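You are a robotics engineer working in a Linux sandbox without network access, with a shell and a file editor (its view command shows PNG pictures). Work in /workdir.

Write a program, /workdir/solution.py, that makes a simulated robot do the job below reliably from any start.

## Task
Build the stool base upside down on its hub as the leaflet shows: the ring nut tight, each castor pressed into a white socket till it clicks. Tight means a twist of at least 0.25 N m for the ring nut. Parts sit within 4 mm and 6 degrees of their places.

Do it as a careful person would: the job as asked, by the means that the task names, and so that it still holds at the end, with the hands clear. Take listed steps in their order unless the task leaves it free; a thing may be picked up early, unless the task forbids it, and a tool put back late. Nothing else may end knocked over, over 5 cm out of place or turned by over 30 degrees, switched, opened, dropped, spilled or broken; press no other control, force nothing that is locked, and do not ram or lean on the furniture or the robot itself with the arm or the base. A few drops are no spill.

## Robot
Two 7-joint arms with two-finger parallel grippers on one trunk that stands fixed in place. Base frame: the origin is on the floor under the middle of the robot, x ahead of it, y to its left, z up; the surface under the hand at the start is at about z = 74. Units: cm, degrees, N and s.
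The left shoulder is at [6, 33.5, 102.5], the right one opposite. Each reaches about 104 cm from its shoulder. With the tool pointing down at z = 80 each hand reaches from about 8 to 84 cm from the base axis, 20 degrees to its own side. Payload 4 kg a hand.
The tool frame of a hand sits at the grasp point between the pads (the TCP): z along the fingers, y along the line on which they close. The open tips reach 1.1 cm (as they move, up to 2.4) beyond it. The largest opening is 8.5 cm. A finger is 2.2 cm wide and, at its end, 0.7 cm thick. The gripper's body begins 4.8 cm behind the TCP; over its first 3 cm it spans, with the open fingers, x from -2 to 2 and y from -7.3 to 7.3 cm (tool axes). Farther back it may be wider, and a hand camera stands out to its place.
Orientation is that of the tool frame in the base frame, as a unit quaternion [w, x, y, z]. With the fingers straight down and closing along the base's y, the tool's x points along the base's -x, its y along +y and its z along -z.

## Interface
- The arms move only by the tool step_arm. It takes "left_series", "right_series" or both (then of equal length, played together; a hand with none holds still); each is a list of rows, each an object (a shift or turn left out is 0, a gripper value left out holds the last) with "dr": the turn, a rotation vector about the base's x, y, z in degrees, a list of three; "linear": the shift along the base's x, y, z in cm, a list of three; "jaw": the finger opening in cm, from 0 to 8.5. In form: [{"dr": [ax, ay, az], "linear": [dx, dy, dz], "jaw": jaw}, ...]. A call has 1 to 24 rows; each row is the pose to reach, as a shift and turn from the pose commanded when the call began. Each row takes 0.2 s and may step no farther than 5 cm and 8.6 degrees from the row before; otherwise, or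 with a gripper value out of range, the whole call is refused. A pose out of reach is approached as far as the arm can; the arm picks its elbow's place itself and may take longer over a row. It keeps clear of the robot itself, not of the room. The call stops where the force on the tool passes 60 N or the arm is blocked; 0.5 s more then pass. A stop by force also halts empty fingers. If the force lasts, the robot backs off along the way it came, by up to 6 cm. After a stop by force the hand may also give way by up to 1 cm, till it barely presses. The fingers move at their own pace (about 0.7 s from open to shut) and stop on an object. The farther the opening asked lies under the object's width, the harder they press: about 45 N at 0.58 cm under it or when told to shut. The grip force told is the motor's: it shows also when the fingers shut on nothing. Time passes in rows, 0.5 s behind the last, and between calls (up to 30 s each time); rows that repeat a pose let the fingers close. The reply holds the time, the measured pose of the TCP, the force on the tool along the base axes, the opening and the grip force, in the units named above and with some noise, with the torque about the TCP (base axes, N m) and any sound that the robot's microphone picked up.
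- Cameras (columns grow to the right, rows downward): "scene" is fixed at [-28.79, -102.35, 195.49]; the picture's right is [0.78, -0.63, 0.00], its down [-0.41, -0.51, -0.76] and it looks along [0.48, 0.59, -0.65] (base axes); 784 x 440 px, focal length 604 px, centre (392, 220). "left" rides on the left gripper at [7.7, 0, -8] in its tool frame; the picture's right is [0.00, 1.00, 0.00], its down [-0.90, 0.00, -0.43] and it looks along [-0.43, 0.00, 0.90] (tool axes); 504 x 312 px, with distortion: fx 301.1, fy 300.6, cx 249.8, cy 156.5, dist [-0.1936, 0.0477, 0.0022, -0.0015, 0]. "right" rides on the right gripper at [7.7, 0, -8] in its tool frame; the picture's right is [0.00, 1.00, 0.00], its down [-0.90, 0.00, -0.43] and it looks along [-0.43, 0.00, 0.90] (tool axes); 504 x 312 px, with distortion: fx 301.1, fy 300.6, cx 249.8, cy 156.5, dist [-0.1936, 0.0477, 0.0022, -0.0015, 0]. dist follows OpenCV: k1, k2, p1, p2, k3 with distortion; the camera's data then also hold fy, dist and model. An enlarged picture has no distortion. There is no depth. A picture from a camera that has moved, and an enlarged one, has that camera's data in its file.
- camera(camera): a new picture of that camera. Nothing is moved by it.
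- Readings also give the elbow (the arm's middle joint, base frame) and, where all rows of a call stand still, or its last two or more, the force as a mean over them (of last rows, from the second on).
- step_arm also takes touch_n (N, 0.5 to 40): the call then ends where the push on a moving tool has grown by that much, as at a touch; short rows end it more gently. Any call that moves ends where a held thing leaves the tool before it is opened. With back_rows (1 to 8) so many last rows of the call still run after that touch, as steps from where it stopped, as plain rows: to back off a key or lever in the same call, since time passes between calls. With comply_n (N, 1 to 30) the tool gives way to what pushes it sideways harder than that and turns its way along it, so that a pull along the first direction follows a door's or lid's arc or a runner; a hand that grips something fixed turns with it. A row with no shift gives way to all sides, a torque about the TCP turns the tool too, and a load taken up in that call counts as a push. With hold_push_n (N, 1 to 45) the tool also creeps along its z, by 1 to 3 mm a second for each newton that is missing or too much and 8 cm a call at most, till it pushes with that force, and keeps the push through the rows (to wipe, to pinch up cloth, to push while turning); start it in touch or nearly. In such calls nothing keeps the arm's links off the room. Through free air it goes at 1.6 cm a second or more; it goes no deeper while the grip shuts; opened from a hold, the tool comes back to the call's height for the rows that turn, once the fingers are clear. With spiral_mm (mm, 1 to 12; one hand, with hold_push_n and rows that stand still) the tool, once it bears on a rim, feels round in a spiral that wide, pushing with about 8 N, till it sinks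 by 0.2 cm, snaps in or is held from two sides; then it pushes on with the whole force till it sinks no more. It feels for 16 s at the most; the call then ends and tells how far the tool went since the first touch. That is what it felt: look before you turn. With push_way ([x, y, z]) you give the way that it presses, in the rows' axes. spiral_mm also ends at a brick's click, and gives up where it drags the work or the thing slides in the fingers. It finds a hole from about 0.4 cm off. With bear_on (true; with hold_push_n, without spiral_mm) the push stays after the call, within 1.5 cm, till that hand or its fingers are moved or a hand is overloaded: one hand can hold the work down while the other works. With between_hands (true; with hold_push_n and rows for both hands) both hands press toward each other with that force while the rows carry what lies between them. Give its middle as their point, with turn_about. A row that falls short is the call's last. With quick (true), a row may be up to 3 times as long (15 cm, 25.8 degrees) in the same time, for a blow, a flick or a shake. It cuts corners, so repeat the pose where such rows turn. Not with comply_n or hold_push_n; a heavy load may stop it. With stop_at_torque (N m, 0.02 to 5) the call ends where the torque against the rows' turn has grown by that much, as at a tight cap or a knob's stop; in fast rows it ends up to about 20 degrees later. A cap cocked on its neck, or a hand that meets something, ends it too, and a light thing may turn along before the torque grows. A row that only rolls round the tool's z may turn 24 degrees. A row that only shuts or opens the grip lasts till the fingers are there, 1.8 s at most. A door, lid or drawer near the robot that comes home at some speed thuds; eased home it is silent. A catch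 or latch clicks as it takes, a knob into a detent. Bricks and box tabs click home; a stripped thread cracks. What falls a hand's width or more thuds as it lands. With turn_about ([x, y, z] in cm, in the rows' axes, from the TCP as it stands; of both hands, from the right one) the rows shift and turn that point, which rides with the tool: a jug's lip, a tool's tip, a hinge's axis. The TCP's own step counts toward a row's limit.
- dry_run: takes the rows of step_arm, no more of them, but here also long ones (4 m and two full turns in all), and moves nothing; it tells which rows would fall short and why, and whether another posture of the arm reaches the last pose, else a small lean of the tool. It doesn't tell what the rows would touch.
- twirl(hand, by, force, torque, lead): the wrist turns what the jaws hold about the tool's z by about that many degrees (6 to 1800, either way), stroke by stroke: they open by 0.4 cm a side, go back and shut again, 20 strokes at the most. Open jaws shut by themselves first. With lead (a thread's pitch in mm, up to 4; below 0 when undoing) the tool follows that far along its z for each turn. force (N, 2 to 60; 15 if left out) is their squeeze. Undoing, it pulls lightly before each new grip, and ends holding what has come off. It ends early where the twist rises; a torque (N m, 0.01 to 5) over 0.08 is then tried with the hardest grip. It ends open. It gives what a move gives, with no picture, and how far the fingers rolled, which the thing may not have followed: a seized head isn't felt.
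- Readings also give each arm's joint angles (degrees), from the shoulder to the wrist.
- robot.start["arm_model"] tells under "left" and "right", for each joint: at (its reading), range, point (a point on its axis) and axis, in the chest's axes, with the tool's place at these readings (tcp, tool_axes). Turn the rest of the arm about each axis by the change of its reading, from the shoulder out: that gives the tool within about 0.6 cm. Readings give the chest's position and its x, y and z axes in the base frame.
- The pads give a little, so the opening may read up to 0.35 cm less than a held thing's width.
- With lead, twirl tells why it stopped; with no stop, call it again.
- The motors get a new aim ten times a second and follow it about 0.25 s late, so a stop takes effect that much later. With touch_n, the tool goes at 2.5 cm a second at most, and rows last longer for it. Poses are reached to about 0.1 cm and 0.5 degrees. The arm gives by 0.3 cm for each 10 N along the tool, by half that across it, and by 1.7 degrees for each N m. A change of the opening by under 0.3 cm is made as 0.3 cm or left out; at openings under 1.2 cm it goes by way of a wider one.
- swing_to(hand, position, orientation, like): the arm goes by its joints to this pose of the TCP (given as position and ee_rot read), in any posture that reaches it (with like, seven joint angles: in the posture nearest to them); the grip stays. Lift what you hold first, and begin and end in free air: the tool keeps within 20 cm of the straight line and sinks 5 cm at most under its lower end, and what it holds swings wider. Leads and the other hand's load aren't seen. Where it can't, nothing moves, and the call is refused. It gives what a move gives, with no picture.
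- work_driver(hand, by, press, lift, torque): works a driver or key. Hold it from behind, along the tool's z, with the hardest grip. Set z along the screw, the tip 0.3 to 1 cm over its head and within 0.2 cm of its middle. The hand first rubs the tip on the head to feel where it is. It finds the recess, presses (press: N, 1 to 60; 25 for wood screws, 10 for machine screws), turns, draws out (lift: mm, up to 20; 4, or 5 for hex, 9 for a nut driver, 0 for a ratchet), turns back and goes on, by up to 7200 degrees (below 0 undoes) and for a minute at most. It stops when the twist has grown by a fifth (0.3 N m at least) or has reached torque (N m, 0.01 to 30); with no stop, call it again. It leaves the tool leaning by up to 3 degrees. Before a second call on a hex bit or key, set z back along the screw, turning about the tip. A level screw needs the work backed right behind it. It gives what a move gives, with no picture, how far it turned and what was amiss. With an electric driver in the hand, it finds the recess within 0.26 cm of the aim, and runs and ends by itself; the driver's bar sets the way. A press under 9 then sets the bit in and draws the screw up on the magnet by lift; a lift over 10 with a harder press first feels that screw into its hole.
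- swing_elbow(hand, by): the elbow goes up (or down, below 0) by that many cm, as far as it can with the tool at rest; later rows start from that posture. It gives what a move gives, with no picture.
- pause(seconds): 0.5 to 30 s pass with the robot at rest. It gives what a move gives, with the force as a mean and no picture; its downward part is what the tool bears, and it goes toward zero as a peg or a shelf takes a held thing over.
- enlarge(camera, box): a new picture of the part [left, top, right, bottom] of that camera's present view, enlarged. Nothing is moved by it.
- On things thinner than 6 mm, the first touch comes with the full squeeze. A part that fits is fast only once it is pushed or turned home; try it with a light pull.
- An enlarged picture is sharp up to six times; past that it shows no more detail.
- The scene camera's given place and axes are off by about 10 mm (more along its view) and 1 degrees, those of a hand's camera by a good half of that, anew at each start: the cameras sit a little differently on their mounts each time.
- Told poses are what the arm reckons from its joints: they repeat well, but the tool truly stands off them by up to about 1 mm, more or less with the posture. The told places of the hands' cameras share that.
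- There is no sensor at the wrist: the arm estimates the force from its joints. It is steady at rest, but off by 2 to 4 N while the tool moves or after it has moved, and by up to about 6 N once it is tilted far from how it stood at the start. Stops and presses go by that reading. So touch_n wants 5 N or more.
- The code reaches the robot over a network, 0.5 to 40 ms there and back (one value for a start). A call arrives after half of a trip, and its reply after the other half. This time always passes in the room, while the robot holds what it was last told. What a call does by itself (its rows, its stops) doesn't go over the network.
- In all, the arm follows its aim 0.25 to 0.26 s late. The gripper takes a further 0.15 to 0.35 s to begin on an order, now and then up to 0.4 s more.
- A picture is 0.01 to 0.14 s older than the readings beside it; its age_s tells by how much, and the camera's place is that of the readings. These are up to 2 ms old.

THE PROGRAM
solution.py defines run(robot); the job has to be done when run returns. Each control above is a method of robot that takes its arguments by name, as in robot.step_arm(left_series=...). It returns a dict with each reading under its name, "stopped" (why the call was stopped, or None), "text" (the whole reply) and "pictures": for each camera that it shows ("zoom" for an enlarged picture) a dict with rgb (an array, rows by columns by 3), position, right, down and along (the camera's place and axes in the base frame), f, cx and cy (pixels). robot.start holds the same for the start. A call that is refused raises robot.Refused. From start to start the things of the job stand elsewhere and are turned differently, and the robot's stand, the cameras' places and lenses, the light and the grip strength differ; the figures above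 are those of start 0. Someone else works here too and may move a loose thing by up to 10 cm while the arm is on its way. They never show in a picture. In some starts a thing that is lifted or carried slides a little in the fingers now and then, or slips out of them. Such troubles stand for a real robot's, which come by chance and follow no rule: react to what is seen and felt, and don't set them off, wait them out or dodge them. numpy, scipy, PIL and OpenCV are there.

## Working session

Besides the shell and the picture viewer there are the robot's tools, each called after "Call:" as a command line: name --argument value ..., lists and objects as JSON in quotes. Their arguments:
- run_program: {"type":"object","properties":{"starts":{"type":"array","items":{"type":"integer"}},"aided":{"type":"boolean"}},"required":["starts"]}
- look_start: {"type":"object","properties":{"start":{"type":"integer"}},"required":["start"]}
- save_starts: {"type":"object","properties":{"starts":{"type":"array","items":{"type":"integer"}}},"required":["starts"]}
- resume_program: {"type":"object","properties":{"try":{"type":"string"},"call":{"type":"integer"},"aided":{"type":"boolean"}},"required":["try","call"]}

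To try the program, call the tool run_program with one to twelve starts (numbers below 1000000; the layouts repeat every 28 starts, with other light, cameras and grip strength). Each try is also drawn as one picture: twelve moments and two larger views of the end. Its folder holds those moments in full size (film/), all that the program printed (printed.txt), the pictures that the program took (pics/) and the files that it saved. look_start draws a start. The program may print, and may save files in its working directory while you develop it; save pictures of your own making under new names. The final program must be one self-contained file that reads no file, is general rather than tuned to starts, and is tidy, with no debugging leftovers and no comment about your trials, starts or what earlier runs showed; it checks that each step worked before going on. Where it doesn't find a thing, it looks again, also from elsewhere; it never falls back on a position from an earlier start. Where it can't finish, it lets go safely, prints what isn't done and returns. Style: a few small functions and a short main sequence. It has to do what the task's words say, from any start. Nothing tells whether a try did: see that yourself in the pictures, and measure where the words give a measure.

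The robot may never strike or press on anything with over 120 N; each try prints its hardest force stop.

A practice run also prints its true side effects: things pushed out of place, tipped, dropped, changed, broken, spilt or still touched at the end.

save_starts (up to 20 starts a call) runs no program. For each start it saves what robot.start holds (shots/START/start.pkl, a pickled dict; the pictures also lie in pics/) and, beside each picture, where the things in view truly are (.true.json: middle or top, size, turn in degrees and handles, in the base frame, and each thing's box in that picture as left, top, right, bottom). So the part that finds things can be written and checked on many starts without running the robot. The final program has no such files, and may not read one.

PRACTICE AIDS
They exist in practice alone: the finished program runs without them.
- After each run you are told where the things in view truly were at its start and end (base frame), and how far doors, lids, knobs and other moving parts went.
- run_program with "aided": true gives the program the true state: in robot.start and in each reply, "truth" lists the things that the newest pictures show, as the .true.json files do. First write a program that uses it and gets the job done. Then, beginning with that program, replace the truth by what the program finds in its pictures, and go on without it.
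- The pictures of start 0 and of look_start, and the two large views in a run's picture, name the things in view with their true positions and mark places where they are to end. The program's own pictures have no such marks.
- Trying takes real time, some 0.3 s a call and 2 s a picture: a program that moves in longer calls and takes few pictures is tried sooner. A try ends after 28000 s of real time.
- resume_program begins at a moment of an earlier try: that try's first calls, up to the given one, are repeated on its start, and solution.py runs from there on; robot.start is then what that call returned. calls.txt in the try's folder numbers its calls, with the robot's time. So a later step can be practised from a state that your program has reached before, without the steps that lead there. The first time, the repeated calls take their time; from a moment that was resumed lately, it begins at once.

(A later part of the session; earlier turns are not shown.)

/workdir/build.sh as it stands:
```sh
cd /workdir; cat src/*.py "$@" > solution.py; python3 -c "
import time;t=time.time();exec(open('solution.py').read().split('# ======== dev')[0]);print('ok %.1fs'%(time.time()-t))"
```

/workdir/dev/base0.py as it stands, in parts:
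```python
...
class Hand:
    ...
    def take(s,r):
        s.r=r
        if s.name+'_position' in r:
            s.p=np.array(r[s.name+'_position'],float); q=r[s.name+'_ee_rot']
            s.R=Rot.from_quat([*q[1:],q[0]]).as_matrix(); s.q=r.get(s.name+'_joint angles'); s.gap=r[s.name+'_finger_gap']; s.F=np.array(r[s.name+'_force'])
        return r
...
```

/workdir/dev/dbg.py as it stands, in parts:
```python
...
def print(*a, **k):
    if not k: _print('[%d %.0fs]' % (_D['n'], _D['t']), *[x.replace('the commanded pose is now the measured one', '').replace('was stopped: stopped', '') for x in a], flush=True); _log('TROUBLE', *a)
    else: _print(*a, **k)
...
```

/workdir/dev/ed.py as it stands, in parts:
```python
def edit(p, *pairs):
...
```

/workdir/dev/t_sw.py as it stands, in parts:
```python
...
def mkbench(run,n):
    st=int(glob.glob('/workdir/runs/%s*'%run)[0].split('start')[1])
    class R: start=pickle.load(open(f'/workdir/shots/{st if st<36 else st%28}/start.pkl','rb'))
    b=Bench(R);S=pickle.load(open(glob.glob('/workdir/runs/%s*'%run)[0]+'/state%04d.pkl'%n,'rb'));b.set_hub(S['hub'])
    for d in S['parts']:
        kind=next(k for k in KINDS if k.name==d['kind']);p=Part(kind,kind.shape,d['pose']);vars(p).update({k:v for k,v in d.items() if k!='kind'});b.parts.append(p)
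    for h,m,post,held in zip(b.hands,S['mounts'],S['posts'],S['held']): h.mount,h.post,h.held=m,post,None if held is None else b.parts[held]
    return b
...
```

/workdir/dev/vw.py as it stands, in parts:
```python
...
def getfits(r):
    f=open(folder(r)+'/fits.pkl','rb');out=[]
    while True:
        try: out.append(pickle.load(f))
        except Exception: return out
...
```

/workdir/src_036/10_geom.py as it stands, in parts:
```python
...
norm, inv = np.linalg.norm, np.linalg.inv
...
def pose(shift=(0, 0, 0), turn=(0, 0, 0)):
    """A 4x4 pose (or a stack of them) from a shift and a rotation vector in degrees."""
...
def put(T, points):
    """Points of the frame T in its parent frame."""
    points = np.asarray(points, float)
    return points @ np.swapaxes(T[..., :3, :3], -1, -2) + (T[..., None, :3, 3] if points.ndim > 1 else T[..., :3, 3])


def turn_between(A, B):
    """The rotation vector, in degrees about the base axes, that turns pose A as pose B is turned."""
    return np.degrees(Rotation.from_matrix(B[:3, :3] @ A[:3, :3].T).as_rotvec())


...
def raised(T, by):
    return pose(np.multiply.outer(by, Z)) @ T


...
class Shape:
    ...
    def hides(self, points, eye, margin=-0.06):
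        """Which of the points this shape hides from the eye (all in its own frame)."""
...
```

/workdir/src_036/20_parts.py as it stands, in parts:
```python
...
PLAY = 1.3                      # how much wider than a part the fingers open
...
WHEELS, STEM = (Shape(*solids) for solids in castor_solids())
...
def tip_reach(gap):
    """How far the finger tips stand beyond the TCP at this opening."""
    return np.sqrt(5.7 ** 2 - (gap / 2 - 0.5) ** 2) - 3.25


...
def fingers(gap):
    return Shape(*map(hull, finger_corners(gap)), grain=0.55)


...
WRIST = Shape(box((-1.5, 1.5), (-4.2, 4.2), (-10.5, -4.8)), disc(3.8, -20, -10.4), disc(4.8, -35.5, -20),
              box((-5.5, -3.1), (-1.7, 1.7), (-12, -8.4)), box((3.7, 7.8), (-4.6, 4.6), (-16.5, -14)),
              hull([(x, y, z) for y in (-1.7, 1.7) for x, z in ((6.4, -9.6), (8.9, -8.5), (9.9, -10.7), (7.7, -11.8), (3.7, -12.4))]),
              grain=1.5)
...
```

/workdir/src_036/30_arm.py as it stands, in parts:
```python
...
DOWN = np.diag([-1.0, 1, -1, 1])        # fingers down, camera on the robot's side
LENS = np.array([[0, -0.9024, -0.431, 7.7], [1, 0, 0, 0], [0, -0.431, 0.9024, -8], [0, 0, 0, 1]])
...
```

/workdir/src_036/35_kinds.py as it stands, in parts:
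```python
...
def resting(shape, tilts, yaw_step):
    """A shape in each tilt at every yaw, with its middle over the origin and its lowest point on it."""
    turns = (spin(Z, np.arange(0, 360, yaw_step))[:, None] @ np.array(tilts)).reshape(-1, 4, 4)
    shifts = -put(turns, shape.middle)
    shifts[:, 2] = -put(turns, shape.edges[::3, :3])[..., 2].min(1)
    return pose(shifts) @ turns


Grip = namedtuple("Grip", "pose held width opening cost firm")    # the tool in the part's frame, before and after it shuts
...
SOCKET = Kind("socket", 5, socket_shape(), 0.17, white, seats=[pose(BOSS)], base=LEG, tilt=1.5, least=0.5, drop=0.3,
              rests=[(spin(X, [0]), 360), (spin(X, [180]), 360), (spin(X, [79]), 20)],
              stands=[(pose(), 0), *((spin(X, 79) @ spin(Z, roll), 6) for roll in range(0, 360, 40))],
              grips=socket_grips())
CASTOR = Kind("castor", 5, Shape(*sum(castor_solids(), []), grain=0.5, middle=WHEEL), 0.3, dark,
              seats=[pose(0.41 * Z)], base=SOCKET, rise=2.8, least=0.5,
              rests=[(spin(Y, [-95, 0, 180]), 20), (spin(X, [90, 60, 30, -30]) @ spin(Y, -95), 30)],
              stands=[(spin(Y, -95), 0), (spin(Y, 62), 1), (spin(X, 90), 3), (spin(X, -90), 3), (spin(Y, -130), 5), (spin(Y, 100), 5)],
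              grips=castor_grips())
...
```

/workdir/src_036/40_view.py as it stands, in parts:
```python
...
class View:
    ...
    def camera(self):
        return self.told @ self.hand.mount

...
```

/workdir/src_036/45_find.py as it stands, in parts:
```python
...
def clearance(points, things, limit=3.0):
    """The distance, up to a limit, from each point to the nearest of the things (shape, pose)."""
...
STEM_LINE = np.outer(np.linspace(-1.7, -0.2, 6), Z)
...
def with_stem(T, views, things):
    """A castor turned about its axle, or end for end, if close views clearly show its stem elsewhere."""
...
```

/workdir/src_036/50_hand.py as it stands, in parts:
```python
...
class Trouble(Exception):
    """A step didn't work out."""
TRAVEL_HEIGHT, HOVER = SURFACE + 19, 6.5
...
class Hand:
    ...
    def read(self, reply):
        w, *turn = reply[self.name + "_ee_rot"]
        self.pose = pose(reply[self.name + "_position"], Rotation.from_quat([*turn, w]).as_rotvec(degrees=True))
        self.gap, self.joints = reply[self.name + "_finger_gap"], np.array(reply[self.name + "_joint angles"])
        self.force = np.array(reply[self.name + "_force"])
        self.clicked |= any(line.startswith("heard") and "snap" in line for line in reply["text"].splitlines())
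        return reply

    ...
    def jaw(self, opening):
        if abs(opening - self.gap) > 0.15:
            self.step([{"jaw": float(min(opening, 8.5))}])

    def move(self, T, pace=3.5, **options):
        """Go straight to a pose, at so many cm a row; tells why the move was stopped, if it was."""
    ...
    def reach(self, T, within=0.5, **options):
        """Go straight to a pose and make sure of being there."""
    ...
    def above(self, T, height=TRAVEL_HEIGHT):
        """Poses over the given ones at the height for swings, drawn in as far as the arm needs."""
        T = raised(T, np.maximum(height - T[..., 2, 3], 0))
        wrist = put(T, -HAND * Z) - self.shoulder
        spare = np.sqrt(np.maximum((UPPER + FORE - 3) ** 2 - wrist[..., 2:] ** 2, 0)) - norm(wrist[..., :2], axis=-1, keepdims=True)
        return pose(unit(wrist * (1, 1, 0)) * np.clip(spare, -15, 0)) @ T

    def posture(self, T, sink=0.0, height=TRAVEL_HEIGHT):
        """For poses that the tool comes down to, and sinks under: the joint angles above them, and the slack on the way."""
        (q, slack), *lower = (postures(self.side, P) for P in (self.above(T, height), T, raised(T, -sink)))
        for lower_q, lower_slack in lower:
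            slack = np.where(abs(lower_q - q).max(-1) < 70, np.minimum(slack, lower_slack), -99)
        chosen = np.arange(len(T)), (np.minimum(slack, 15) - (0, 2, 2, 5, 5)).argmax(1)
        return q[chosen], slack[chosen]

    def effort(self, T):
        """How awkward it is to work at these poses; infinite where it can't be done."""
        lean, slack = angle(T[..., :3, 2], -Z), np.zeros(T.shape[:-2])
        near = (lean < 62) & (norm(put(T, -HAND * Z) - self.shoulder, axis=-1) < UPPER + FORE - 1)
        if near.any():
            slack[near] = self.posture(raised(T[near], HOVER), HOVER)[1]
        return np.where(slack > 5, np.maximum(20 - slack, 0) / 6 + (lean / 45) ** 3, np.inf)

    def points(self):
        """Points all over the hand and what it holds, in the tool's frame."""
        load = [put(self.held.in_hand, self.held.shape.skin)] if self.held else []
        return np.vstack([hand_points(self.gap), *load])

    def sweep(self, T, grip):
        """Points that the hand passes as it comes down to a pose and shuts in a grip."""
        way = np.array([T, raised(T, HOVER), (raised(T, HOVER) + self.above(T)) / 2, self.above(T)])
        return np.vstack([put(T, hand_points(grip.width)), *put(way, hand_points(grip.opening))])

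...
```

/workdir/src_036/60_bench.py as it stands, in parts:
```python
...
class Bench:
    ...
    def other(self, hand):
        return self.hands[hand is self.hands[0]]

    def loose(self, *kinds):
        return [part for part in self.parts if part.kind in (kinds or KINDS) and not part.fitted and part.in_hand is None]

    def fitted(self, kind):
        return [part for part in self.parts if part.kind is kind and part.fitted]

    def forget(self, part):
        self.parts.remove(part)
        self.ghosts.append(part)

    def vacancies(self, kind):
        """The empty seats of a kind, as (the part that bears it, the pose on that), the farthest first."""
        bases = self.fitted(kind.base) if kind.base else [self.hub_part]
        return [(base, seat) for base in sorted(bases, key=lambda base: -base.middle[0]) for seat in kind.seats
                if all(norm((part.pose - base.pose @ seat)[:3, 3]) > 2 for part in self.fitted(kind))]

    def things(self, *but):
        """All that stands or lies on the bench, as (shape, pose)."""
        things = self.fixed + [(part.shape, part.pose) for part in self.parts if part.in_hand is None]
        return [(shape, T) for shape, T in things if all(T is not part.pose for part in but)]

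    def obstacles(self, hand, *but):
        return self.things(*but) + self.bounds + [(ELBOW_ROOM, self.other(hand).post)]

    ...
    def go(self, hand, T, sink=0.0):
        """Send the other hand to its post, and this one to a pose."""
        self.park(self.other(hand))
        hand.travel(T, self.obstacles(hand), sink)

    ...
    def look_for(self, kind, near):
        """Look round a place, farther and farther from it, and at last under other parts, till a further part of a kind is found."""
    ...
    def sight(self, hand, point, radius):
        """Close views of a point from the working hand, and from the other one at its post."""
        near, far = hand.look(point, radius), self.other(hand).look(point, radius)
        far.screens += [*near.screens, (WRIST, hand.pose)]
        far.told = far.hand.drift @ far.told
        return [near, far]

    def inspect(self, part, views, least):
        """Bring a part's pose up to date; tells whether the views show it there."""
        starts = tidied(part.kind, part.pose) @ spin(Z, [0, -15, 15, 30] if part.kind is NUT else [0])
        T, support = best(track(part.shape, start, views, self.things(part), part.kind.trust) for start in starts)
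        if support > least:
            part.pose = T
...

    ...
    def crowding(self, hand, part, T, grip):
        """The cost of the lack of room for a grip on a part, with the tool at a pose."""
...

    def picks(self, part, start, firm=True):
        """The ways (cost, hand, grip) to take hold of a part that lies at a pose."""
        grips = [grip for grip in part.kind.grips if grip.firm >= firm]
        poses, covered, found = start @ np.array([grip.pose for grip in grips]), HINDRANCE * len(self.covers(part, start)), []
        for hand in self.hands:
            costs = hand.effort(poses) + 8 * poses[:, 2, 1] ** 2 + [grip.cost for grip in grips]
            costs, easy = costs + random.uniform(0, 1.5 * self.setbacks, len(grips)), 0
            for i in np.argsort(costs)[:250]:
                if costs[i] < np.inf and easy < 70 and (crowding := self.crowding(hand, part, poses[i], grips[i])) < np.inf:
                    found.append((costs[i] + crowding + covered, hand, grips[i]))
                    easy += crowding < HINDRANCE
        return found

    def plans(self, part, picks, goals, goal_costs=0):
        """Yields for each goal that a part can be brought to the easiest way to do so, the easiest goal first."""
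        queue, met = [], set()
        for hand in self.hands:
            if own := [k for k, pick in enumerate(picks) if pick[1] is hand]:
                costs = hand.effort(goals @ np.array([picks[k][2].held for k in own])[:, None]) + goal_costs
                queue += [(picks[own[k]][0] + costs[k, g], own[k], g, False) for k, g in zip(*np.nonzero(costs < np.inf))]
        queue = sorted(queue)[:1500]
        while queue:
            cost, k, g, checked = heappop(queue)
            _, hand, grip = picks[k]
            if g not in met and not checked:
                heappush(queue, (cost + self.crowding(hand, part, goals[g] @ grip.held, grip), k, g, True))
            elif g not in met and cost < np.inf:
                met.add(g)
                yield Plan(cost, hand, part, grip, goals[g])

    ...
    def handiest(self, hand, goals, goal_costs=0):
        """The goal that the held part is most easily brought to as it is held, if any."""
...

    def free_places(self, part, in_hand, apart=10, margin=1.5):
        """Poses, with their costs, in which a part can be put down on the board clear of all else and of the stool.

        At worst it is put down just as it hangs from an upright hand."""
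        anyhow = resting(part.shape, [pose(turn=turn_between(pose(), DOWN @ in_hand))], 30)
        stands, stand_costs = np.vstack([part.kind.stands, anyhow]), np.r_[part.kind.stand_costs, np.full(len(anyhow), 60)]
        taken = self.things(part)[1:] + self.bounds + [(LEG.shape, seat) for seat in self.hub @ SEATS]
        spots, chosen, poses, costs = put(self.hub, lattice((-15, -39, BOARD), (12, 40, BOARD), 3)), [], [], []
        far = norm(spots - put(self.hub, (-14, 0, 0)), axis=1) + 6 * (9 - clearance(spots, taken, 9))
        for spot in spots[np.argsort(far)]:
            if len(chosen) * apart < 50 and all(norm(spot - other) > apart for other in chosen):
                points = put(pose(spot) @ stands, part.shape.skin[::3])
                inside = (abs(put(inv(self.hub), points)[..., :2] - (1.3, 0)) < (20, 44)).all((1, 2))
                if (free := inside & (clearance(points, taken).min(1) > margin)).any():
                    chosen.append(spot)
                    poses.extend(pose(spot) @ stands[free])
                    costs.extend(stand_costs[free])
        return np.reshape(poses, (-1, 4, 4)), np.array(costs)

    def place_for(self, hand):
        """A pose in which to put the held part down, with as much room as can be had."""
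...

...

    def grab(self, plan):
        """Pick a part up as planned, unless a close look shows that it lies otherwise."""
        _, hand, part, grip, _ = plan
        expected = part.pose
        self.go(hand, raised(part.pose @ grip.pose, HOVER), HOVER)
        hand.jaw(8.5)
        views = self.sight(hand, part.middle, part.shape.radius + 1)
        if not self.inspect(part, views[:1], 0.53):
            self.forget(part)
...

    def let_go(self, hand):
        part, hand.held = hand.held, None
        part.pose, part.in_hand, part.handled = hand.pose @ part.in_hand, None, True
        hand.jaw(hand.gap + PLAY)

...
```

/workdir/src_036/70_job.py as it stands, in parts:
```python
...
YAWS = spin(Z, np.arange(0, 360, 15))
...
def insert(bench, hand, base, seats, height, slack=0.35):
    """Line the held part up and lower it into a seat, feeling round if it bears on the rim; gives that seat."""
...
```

```bash
cd /workdir && python3 - <<'E'
import sys; sys.path.insert(0,'dev')
from ed import edit
edit('src/60_bench.py',
# B: keep the stem in sight
('''    def picks(self, part, start, firm=True):''',
'''    def screening(self, hand, part, T, grip):
        """The cost of the tip of an upright castor's stem being hidden from the other hand's camera."""
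        if part.kind is not CASTOR or T[2, 2] < 0.98:
            return 0
        eye, tip, back = put(inv(T) @ self.other(hand).post, LENS[:3, 3]), STEM_LINE[:4], inv(grip.held)
        return 8 * np.mean(WHEELS.hides(tip, eye, 0.1) | fingers(round(grip.width, 1)).hides(put(back, tip), put(back, eye), 0.3))

    def picks(self, part, start, firm=True):'''),
('''                heappush(queue, (cost + self.crowding(hand, part, goals[g] @ grip.held, grip), k, g, True))''',
'''                cost += self.crowding(hand, part, goals[g] @ grip.held, grip) + self.screening(hand, part, goals[g], grip)
                heappush(queue, (cost, k, g, True))'''),
# A: a last resort that always works
('''        At worst it is put down just as it hangs from an upright hand."""
        anyhow = resting(part.shape, [pose(turn=turn_between(pose(), DOWN @ in_hand))], 30)
''',
'''        At worst it is let go just as it hangs from an upright hand, as low as that can go."""
        anyhow = resting(part.shape, [pose(turn=turn_between(pose(), DOWN @ in_hand))], 30)
        anyhow = raised(anyhow, max(0.3 + tip_reach(1) - (anyhow[0] @ inv(in_hand))[2, 3], 0))
'''),
(('''    def grab(self, plan):''','''    def let_go(self, hand):'''),
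'''    def take(self, hand, part, grip):
        """Shut the fingers on a part, and make sure that it comes up with them."""
        T = part.pose @ grip.pose
        hand.jaw(grip.opening)
        hand.reach(raised(T, 3.5), 0.15)
        hand.move(T, 0.5, touch_n=12)
        if norm((hand.pose - T)[:3, 3]) > 0.4:
            raise Trouble(f"the fingers met something over the {part.kind.name}")
        hand.jaw(0)
        for height in (0, 2):
            hand.reach(raised(T, height), 1, pace=0.7)
            if abs(hand.gap - grip.width) > (0.35 if grip.firm and grip.opening < grip.width + PLAY + 0.1 else 0.9):
                if hand.gap < 1:
                    self.forget(part)
                hand.move(T, 0.3, touch_n=10)
                hand.jaw(grip.opening)
                raise Trouble(f"the {part.kind.name} wasn't caught")
        hand.held, hand.clicked, part.in_hand = part, False, inv(grip.held)
        hand.reach(raised(T, HOVER), pace=1)

    def keep_off_edge(self, hand):
        """Near the table's edge, raise a load on a slant toward the middle of the board, as far as there is room."""
        for inward in np.arange(min(self.hub[0, 3] - 6 - hand.pose[0, 3], 15), 2, -4):
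            T = hand.above(pose(inward * X) @ hand.pose)
            path = pose(np.linspace(0 * X, (T - hand.pose)[:3, 3], 12)) @ hand.pose
            if hand.posture(T[None])[1] > 5 and clearance(put(path, hand.points()), self.obstacles(hand)).min() > 1.5:
                if stopped := hand.move(T):
                    raise Trouble(f"the {hand.name} hand was stopped: {stopped}")
                return

    def grab(self, plan):
        """Pick a part up as planned, unless a close look shows that it lies otherwise."""
        _, hand, part, grip, _ = plan
        expected = part.pose
        self.go(hand, raised(part.pose @ grip.pose, HOVER), HOVER)
        hand.jaw(8.5)
        views = self.sight(hand, part.middle, part.shape.radius + 1)
        if not self.inspect(part, views[:1], 0.53):
            self.forget(part)
            self.look_for(part.kind, part.middle)
            return False
        if part.kind is CASTOR:
            part.pose = with_stem(part.pose, views, self.things(part))
        T = part.pose @ grip.pose
        room, slack = clearance(hand.sweep(T, grip), self.things(part)).min(), hand.posture(raised(T[None], HOVER), HOVER)[1]
        if norm(turn_between(expected, part.pose)) > 12 or room < 0 or slack < 0:
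            return False
        self.take(hand, part, grip)
        self.keep_off_edge(hand)
        return True

'''))
E
bash build.sh dev/dbg.py; cd dev; cat > t_68.py <<'E'
from t_sw import *
b=mkbench('037_start68',1074)
h=b.hands[1];h.gap=3.92;p=h.held;print(p.in_hand)
t=time.time();g=b.place_for(h);print(g,(g@inv(p.in_hand))[:3,3],time.time()-t)
for run,n in (('037_start68',969),('037_start64',898),('030_start42',1031),('030_start40',1004),('037_start69',940),('037_start67',952)):
    b=mkbench(run,n);h=next(h for h in b.hands if h.held);p=h.held;h.gap=3.95 if run[-2:] in('68','42','40','69') else 4.2
    from vw import getfits
    f=[f for f in getfits(run) if f['who']=='in_fingers' and f['n']<=n][-1]
    s=min(b.fitted(SOCKET),key=lambda s:norm(s.middle-f['T'][:3,3]))
    g=b.handiest(h,s.pose@pose(.41*Z)@YAWS);held=inv(p.in_hand);G=Grip(held,held,h.gap,h.gap+PLAY,0,True)
    print(run,h.name,s.middle,'yaw was %.0f cost %.1f now %.0f cost %.1f effort %.1f'%(turn_between(pose(),f['T'])[2],b.screening(h,p,f['T'],G),turn_between(pose(),g)[2],b.screening(h,p,g,G),h.effort((g@held)[None])[0]))
E
python3 t_68.py
```

```text
ok 5.6s
[[-0.01 -0.48  0.88 -1.6 ]
 [-1.   -0.04 -0.03  1.47]
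 [ 0.05 -0.88 -0.47  0.55]
 [ 0.    0.    0.    1.  ]]
[[ 0.01  0.48 -0.88 54.9 ]
 [-1.   -0.04 -0.03  8.37]
 [-0.05  0.88  0.47 77.04]
 [ 0.    0.    0.    1.  ]] [53.3   6.9  77.58] 0.4059112071990967
037_start68 right [73.74 24.92 80.5 ] yaw was 117 cost 8.0 now 133 cost 8.0 effort 0.9
037_start64 left [73.74 30.03 80.67] yaw was -105 cost 0.0 now -136 cost 0.0 effort 1.7
030_start42 right [73.74 29.91 80.57] yaw was 131 cost 8.0 now 131 cost 8.0 effort 2.4Traceback (most recent call last):
  File "/workdir/dev/t_68.py", line 11, in <module>
    print(run,h.name,s.middle,'yaw was %.0f cost %.1f now %.0f cost %.1f effort %.1f'%(turn_between(pose(),f['T'])[2],b.screening(h,p,f['T'],G),turn_between(pose(),g)[2],b.screening(h,p,g,G),h.effort((g@held)[None])[0]))
                                                                                                                                                ~~~~~~~~~~~~^^^^^^^^^^
  File "/workdir/src/10_geom.py", line 58, in turn_between
    return np.degrees(Rotation.from_matrix(B[:3, :3] @ A[:3, :3].T).as_rotvec())
                                           ~^^^^^^^^
TypeError: 'NoneType' object is not subscriptable
```

```bash
cd /workdir && python3 - <<'E'
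import sys; sys.path.insert(0,'dev')
from ed import edit
edit('src/60_bench.py',
('''        eye, tip, back = put(inv(T) @ self.other(hand).post, LENS[:3, 3]), STEM_LINE[:4], inv(grip.held)
        return 8 * np.mean(WHEELS.hides(tip, eye, 0.1) | fingers(round(grip.width, 1)).hides(put(back, tip), put(back, eye), 0.3))
''',
'''        eye = put(inv(T) @ self.other(hand).post, LENS[:3, 3])
        screens = ((WHEELS, pose()), (fingers(round(grip.width, 1)), inv(grip.held)), (WRIST, inv(grip.held)))
        return 8 * np.any([shape.hides(put(back, STEM_LINE[:4]), put(back, eye), 0.2) for shape, back in screens], axis=0).mean()
'''))
E
bash build.sh dev/dbg.py; cd dev; sed -i "s/('030_start40',1004),//" t_68.py; python3 t_68.py | tail -5
cat > t_edge.py <<'E'
from t_sw import *
import re
# replay planning at each castor FETCH of some runs: time, screening, and whether the slanted lift is possible
for run in sys.argv[1:]:
    L=open(glob.glob('/workdir/runs/%s*'%run)[0]+'/log.txt').read().split('\n')
    for n in [int(l.split()[0][1:]) for l in L if 'FETCH castor' in l]:
        b=mkbench(run,n)
        if not b.loose(CASTOR) or any(h.held for h in b.hands) or not b.vacancies(CASTOR): continue
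        s,seat=b.vacancies(CASTOR)[0];goals=s.pose@seat@YAWS;t=time.time()
        plan=min(filter(None,(b.plan(p,p.pose,goals) for p in b.loose(CASTOR))),key=lambda p:p.cost,default=None)
        if not plan: print(run,n,'none');continue
        _,h,p,g,goal=plan;t=time.time()-t
        h.pose=raised(p.pose@g.pose,HOVER);h.gap=g.width;h.held=p;p.in_hand=inv(g.held);went=[]
        h.move=lambda T:went.append(T[0,3]-h.pose[0,3]);b.keep_off_edge(h)
        print(run,n,h.name,p.middle,'w',g.width,'cost %.1f screen %.0f %.1fs'%(plan.cost,b.screening(h,p,goal,g),t),'inward',np.round(went,1),flush=True)
E
(python3 t_edge.py 037_start68 037_start63 037_start64 037_start69 > /tmp/e1.txt &) ; python3 t_edge.py 030_start42 030_start40 037_start67 037_start60 > /tmp/e2.txt; sleep 20; cat /tmp/e1.txt /tmp/e2.txt
```

```text
ok 5.6s
037_start68 right [73.74 24.92 80.5 ] yaw was 117 cost 8.0 now 133 cost 8.0 effort 0.9
037_start64 left [73.74 30.03 80.67] yaw was -105 cost 8.0 now -136 cost 0.0 effort 1.7
030_start42 right [73.74 29.91 80.57] yaw was 131 cost 8.0 now 131 cost 8.0 effort 2.4
037_start69 right [52.31 13.38 80.45] yaw was 27 cost 6.0 now -19 cost 0.0 effort 1.2
037_start67 right [73.56 15.08 80.46] yaw was -167 cost 6.0 now -123 cost 0.0 effort 2.4
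037_start68 781 right [ 44.74 -28.26  76.01] w 4.3 cost 5.5 screen 0 1.5s inward [15.]
037_start68 821 right [ 77.79 -38.52  76.88] w 4.3 cost 7.5 screen 0 0.9s inward []
037_start68 857 right [ 79.04 -40.19  76.23] w 4.0 cost 18.1 screen 8 0.9s inward []
037_start68 893 right [ 79.26 -40.18  76.03] w 4.0 cost 18.0 screen 8 0.9s inward []
037_start68 928 right [ 79.35 -40.23  75.85] w 4.0 cost 20.5 screen 8 0.8s inward []
037_start63 785 right [ 62.58 -22.24  76.84] w 4.3 cost 2.9 screen 0 1.5s inward []
037_start63 836 left [52.45 12.04 77.  ] w 4.3 cost 4.3 screen 0 0.9s inward [9.]
037_start63 1035 right [ 58.98 -30.44  79.64] w 4.3 cost 5.5 screen 0 0.7s inward [3.2]
037_start63 1084 right [ 52.56 -37.92  75.91] w 4.3 cost 6.9 screen 0 0.3s inward [9.5]
037_start63 1124 none
037_start63 1161 none
037_start64 789 right [65.39 -8.02 77.05] w 4.3 cost 4.9 screen 0 1.9s inward []
037_start64 832 none
037_start64 903 none
037_start64 980 none
037_start64 1021 none
037_start64 1099 none
037_start69 773 right [52.42  2.15 77.02] w 4.3 cost 3.0 screen 0 1.1s inward [9.7]
037_start69 818 right [ 58.74 -33.13  79.82] w 4.3 cost 4.4 screen 2 1.0s inward [3.2]
037_start69 863 right [ 51.76 -40.42  79.75] w 4.3 cost 0.1 screen 0 0.5s inward [9.6]
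037_start69 901 right [ 58.87 -47.13  76.34] w 4.0 cost 5.8 screen 0 0.2s inward [2.9]
037_start69 945 none
030_start42 947 right [ 65.02 -23.57  76.98] w 4.3 cost 3.0 screen 0 1.2s inward []
030_start42 988 right [ 58.   -37.61  76.22] w 4.0 cost 15.1 screen 8 0.7s inward [3.2]
030_start42 1036 none
030_start42 1107 none
030_start42 1176 none
030_start40 881 right [ 44.47 -28.13  76.17] w 4.3 cost 4.5 screen 0 1.5s inward [15.]
030_start40 924 right [ 77.53 -38.6   76.87] w 4.3 cost 7.2 screen 0 1.0s inward []
030_start40 963 right [ 80.25 -40.04  76.38] w 4.0 cost 14.1 screen 8 1.0s inward []
030_start40 1009 none
030_start40 1079 none
030_start40 1154 none
037_start67 871 right [ 58.8  -38.12  79.63] w 4.3 cost 1.7 screen 0 1.7s inward [3.1]
037_start67 912 right [ 63.95 -22.77  76.89] w 4.3 cost 3.8 screen 0 1.3s inward []
037_start67 957 right [ 75.3  -53.89  75.96] w 4.3 cost 3.9 screen 0 0.7s inward []
037_start67 998 right [ 54.17 -52.68  75.97] w 4.3 cost 4.0 screen 0 0.5s inward [7.5]
037_start67 1045 right [ 47.24 -49.89  75.96] w 4.3 cost 7.3 screen 0 0.2s inward [13.4]
037_start60 756 right [ 58.83 -38.35  79.75] w 4.3 cost 1.7 screen 0 1.8s inward [3.1]
037_start60 796 right [ 65.48 -52.21  76.06] w 4.3 cost 3.6 screen 0 1.4s inward []
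037_start60 841 right [ 47.2  -50.77  76.04] w 4.3 cost 28.3 screen 0 1.1s inward [9.8]
037_start60 911 none
037_start60 986 none
```

```bash
cd /workdir && bash build.sh dev/dbg.py
```

```text
ok 5.4s
```

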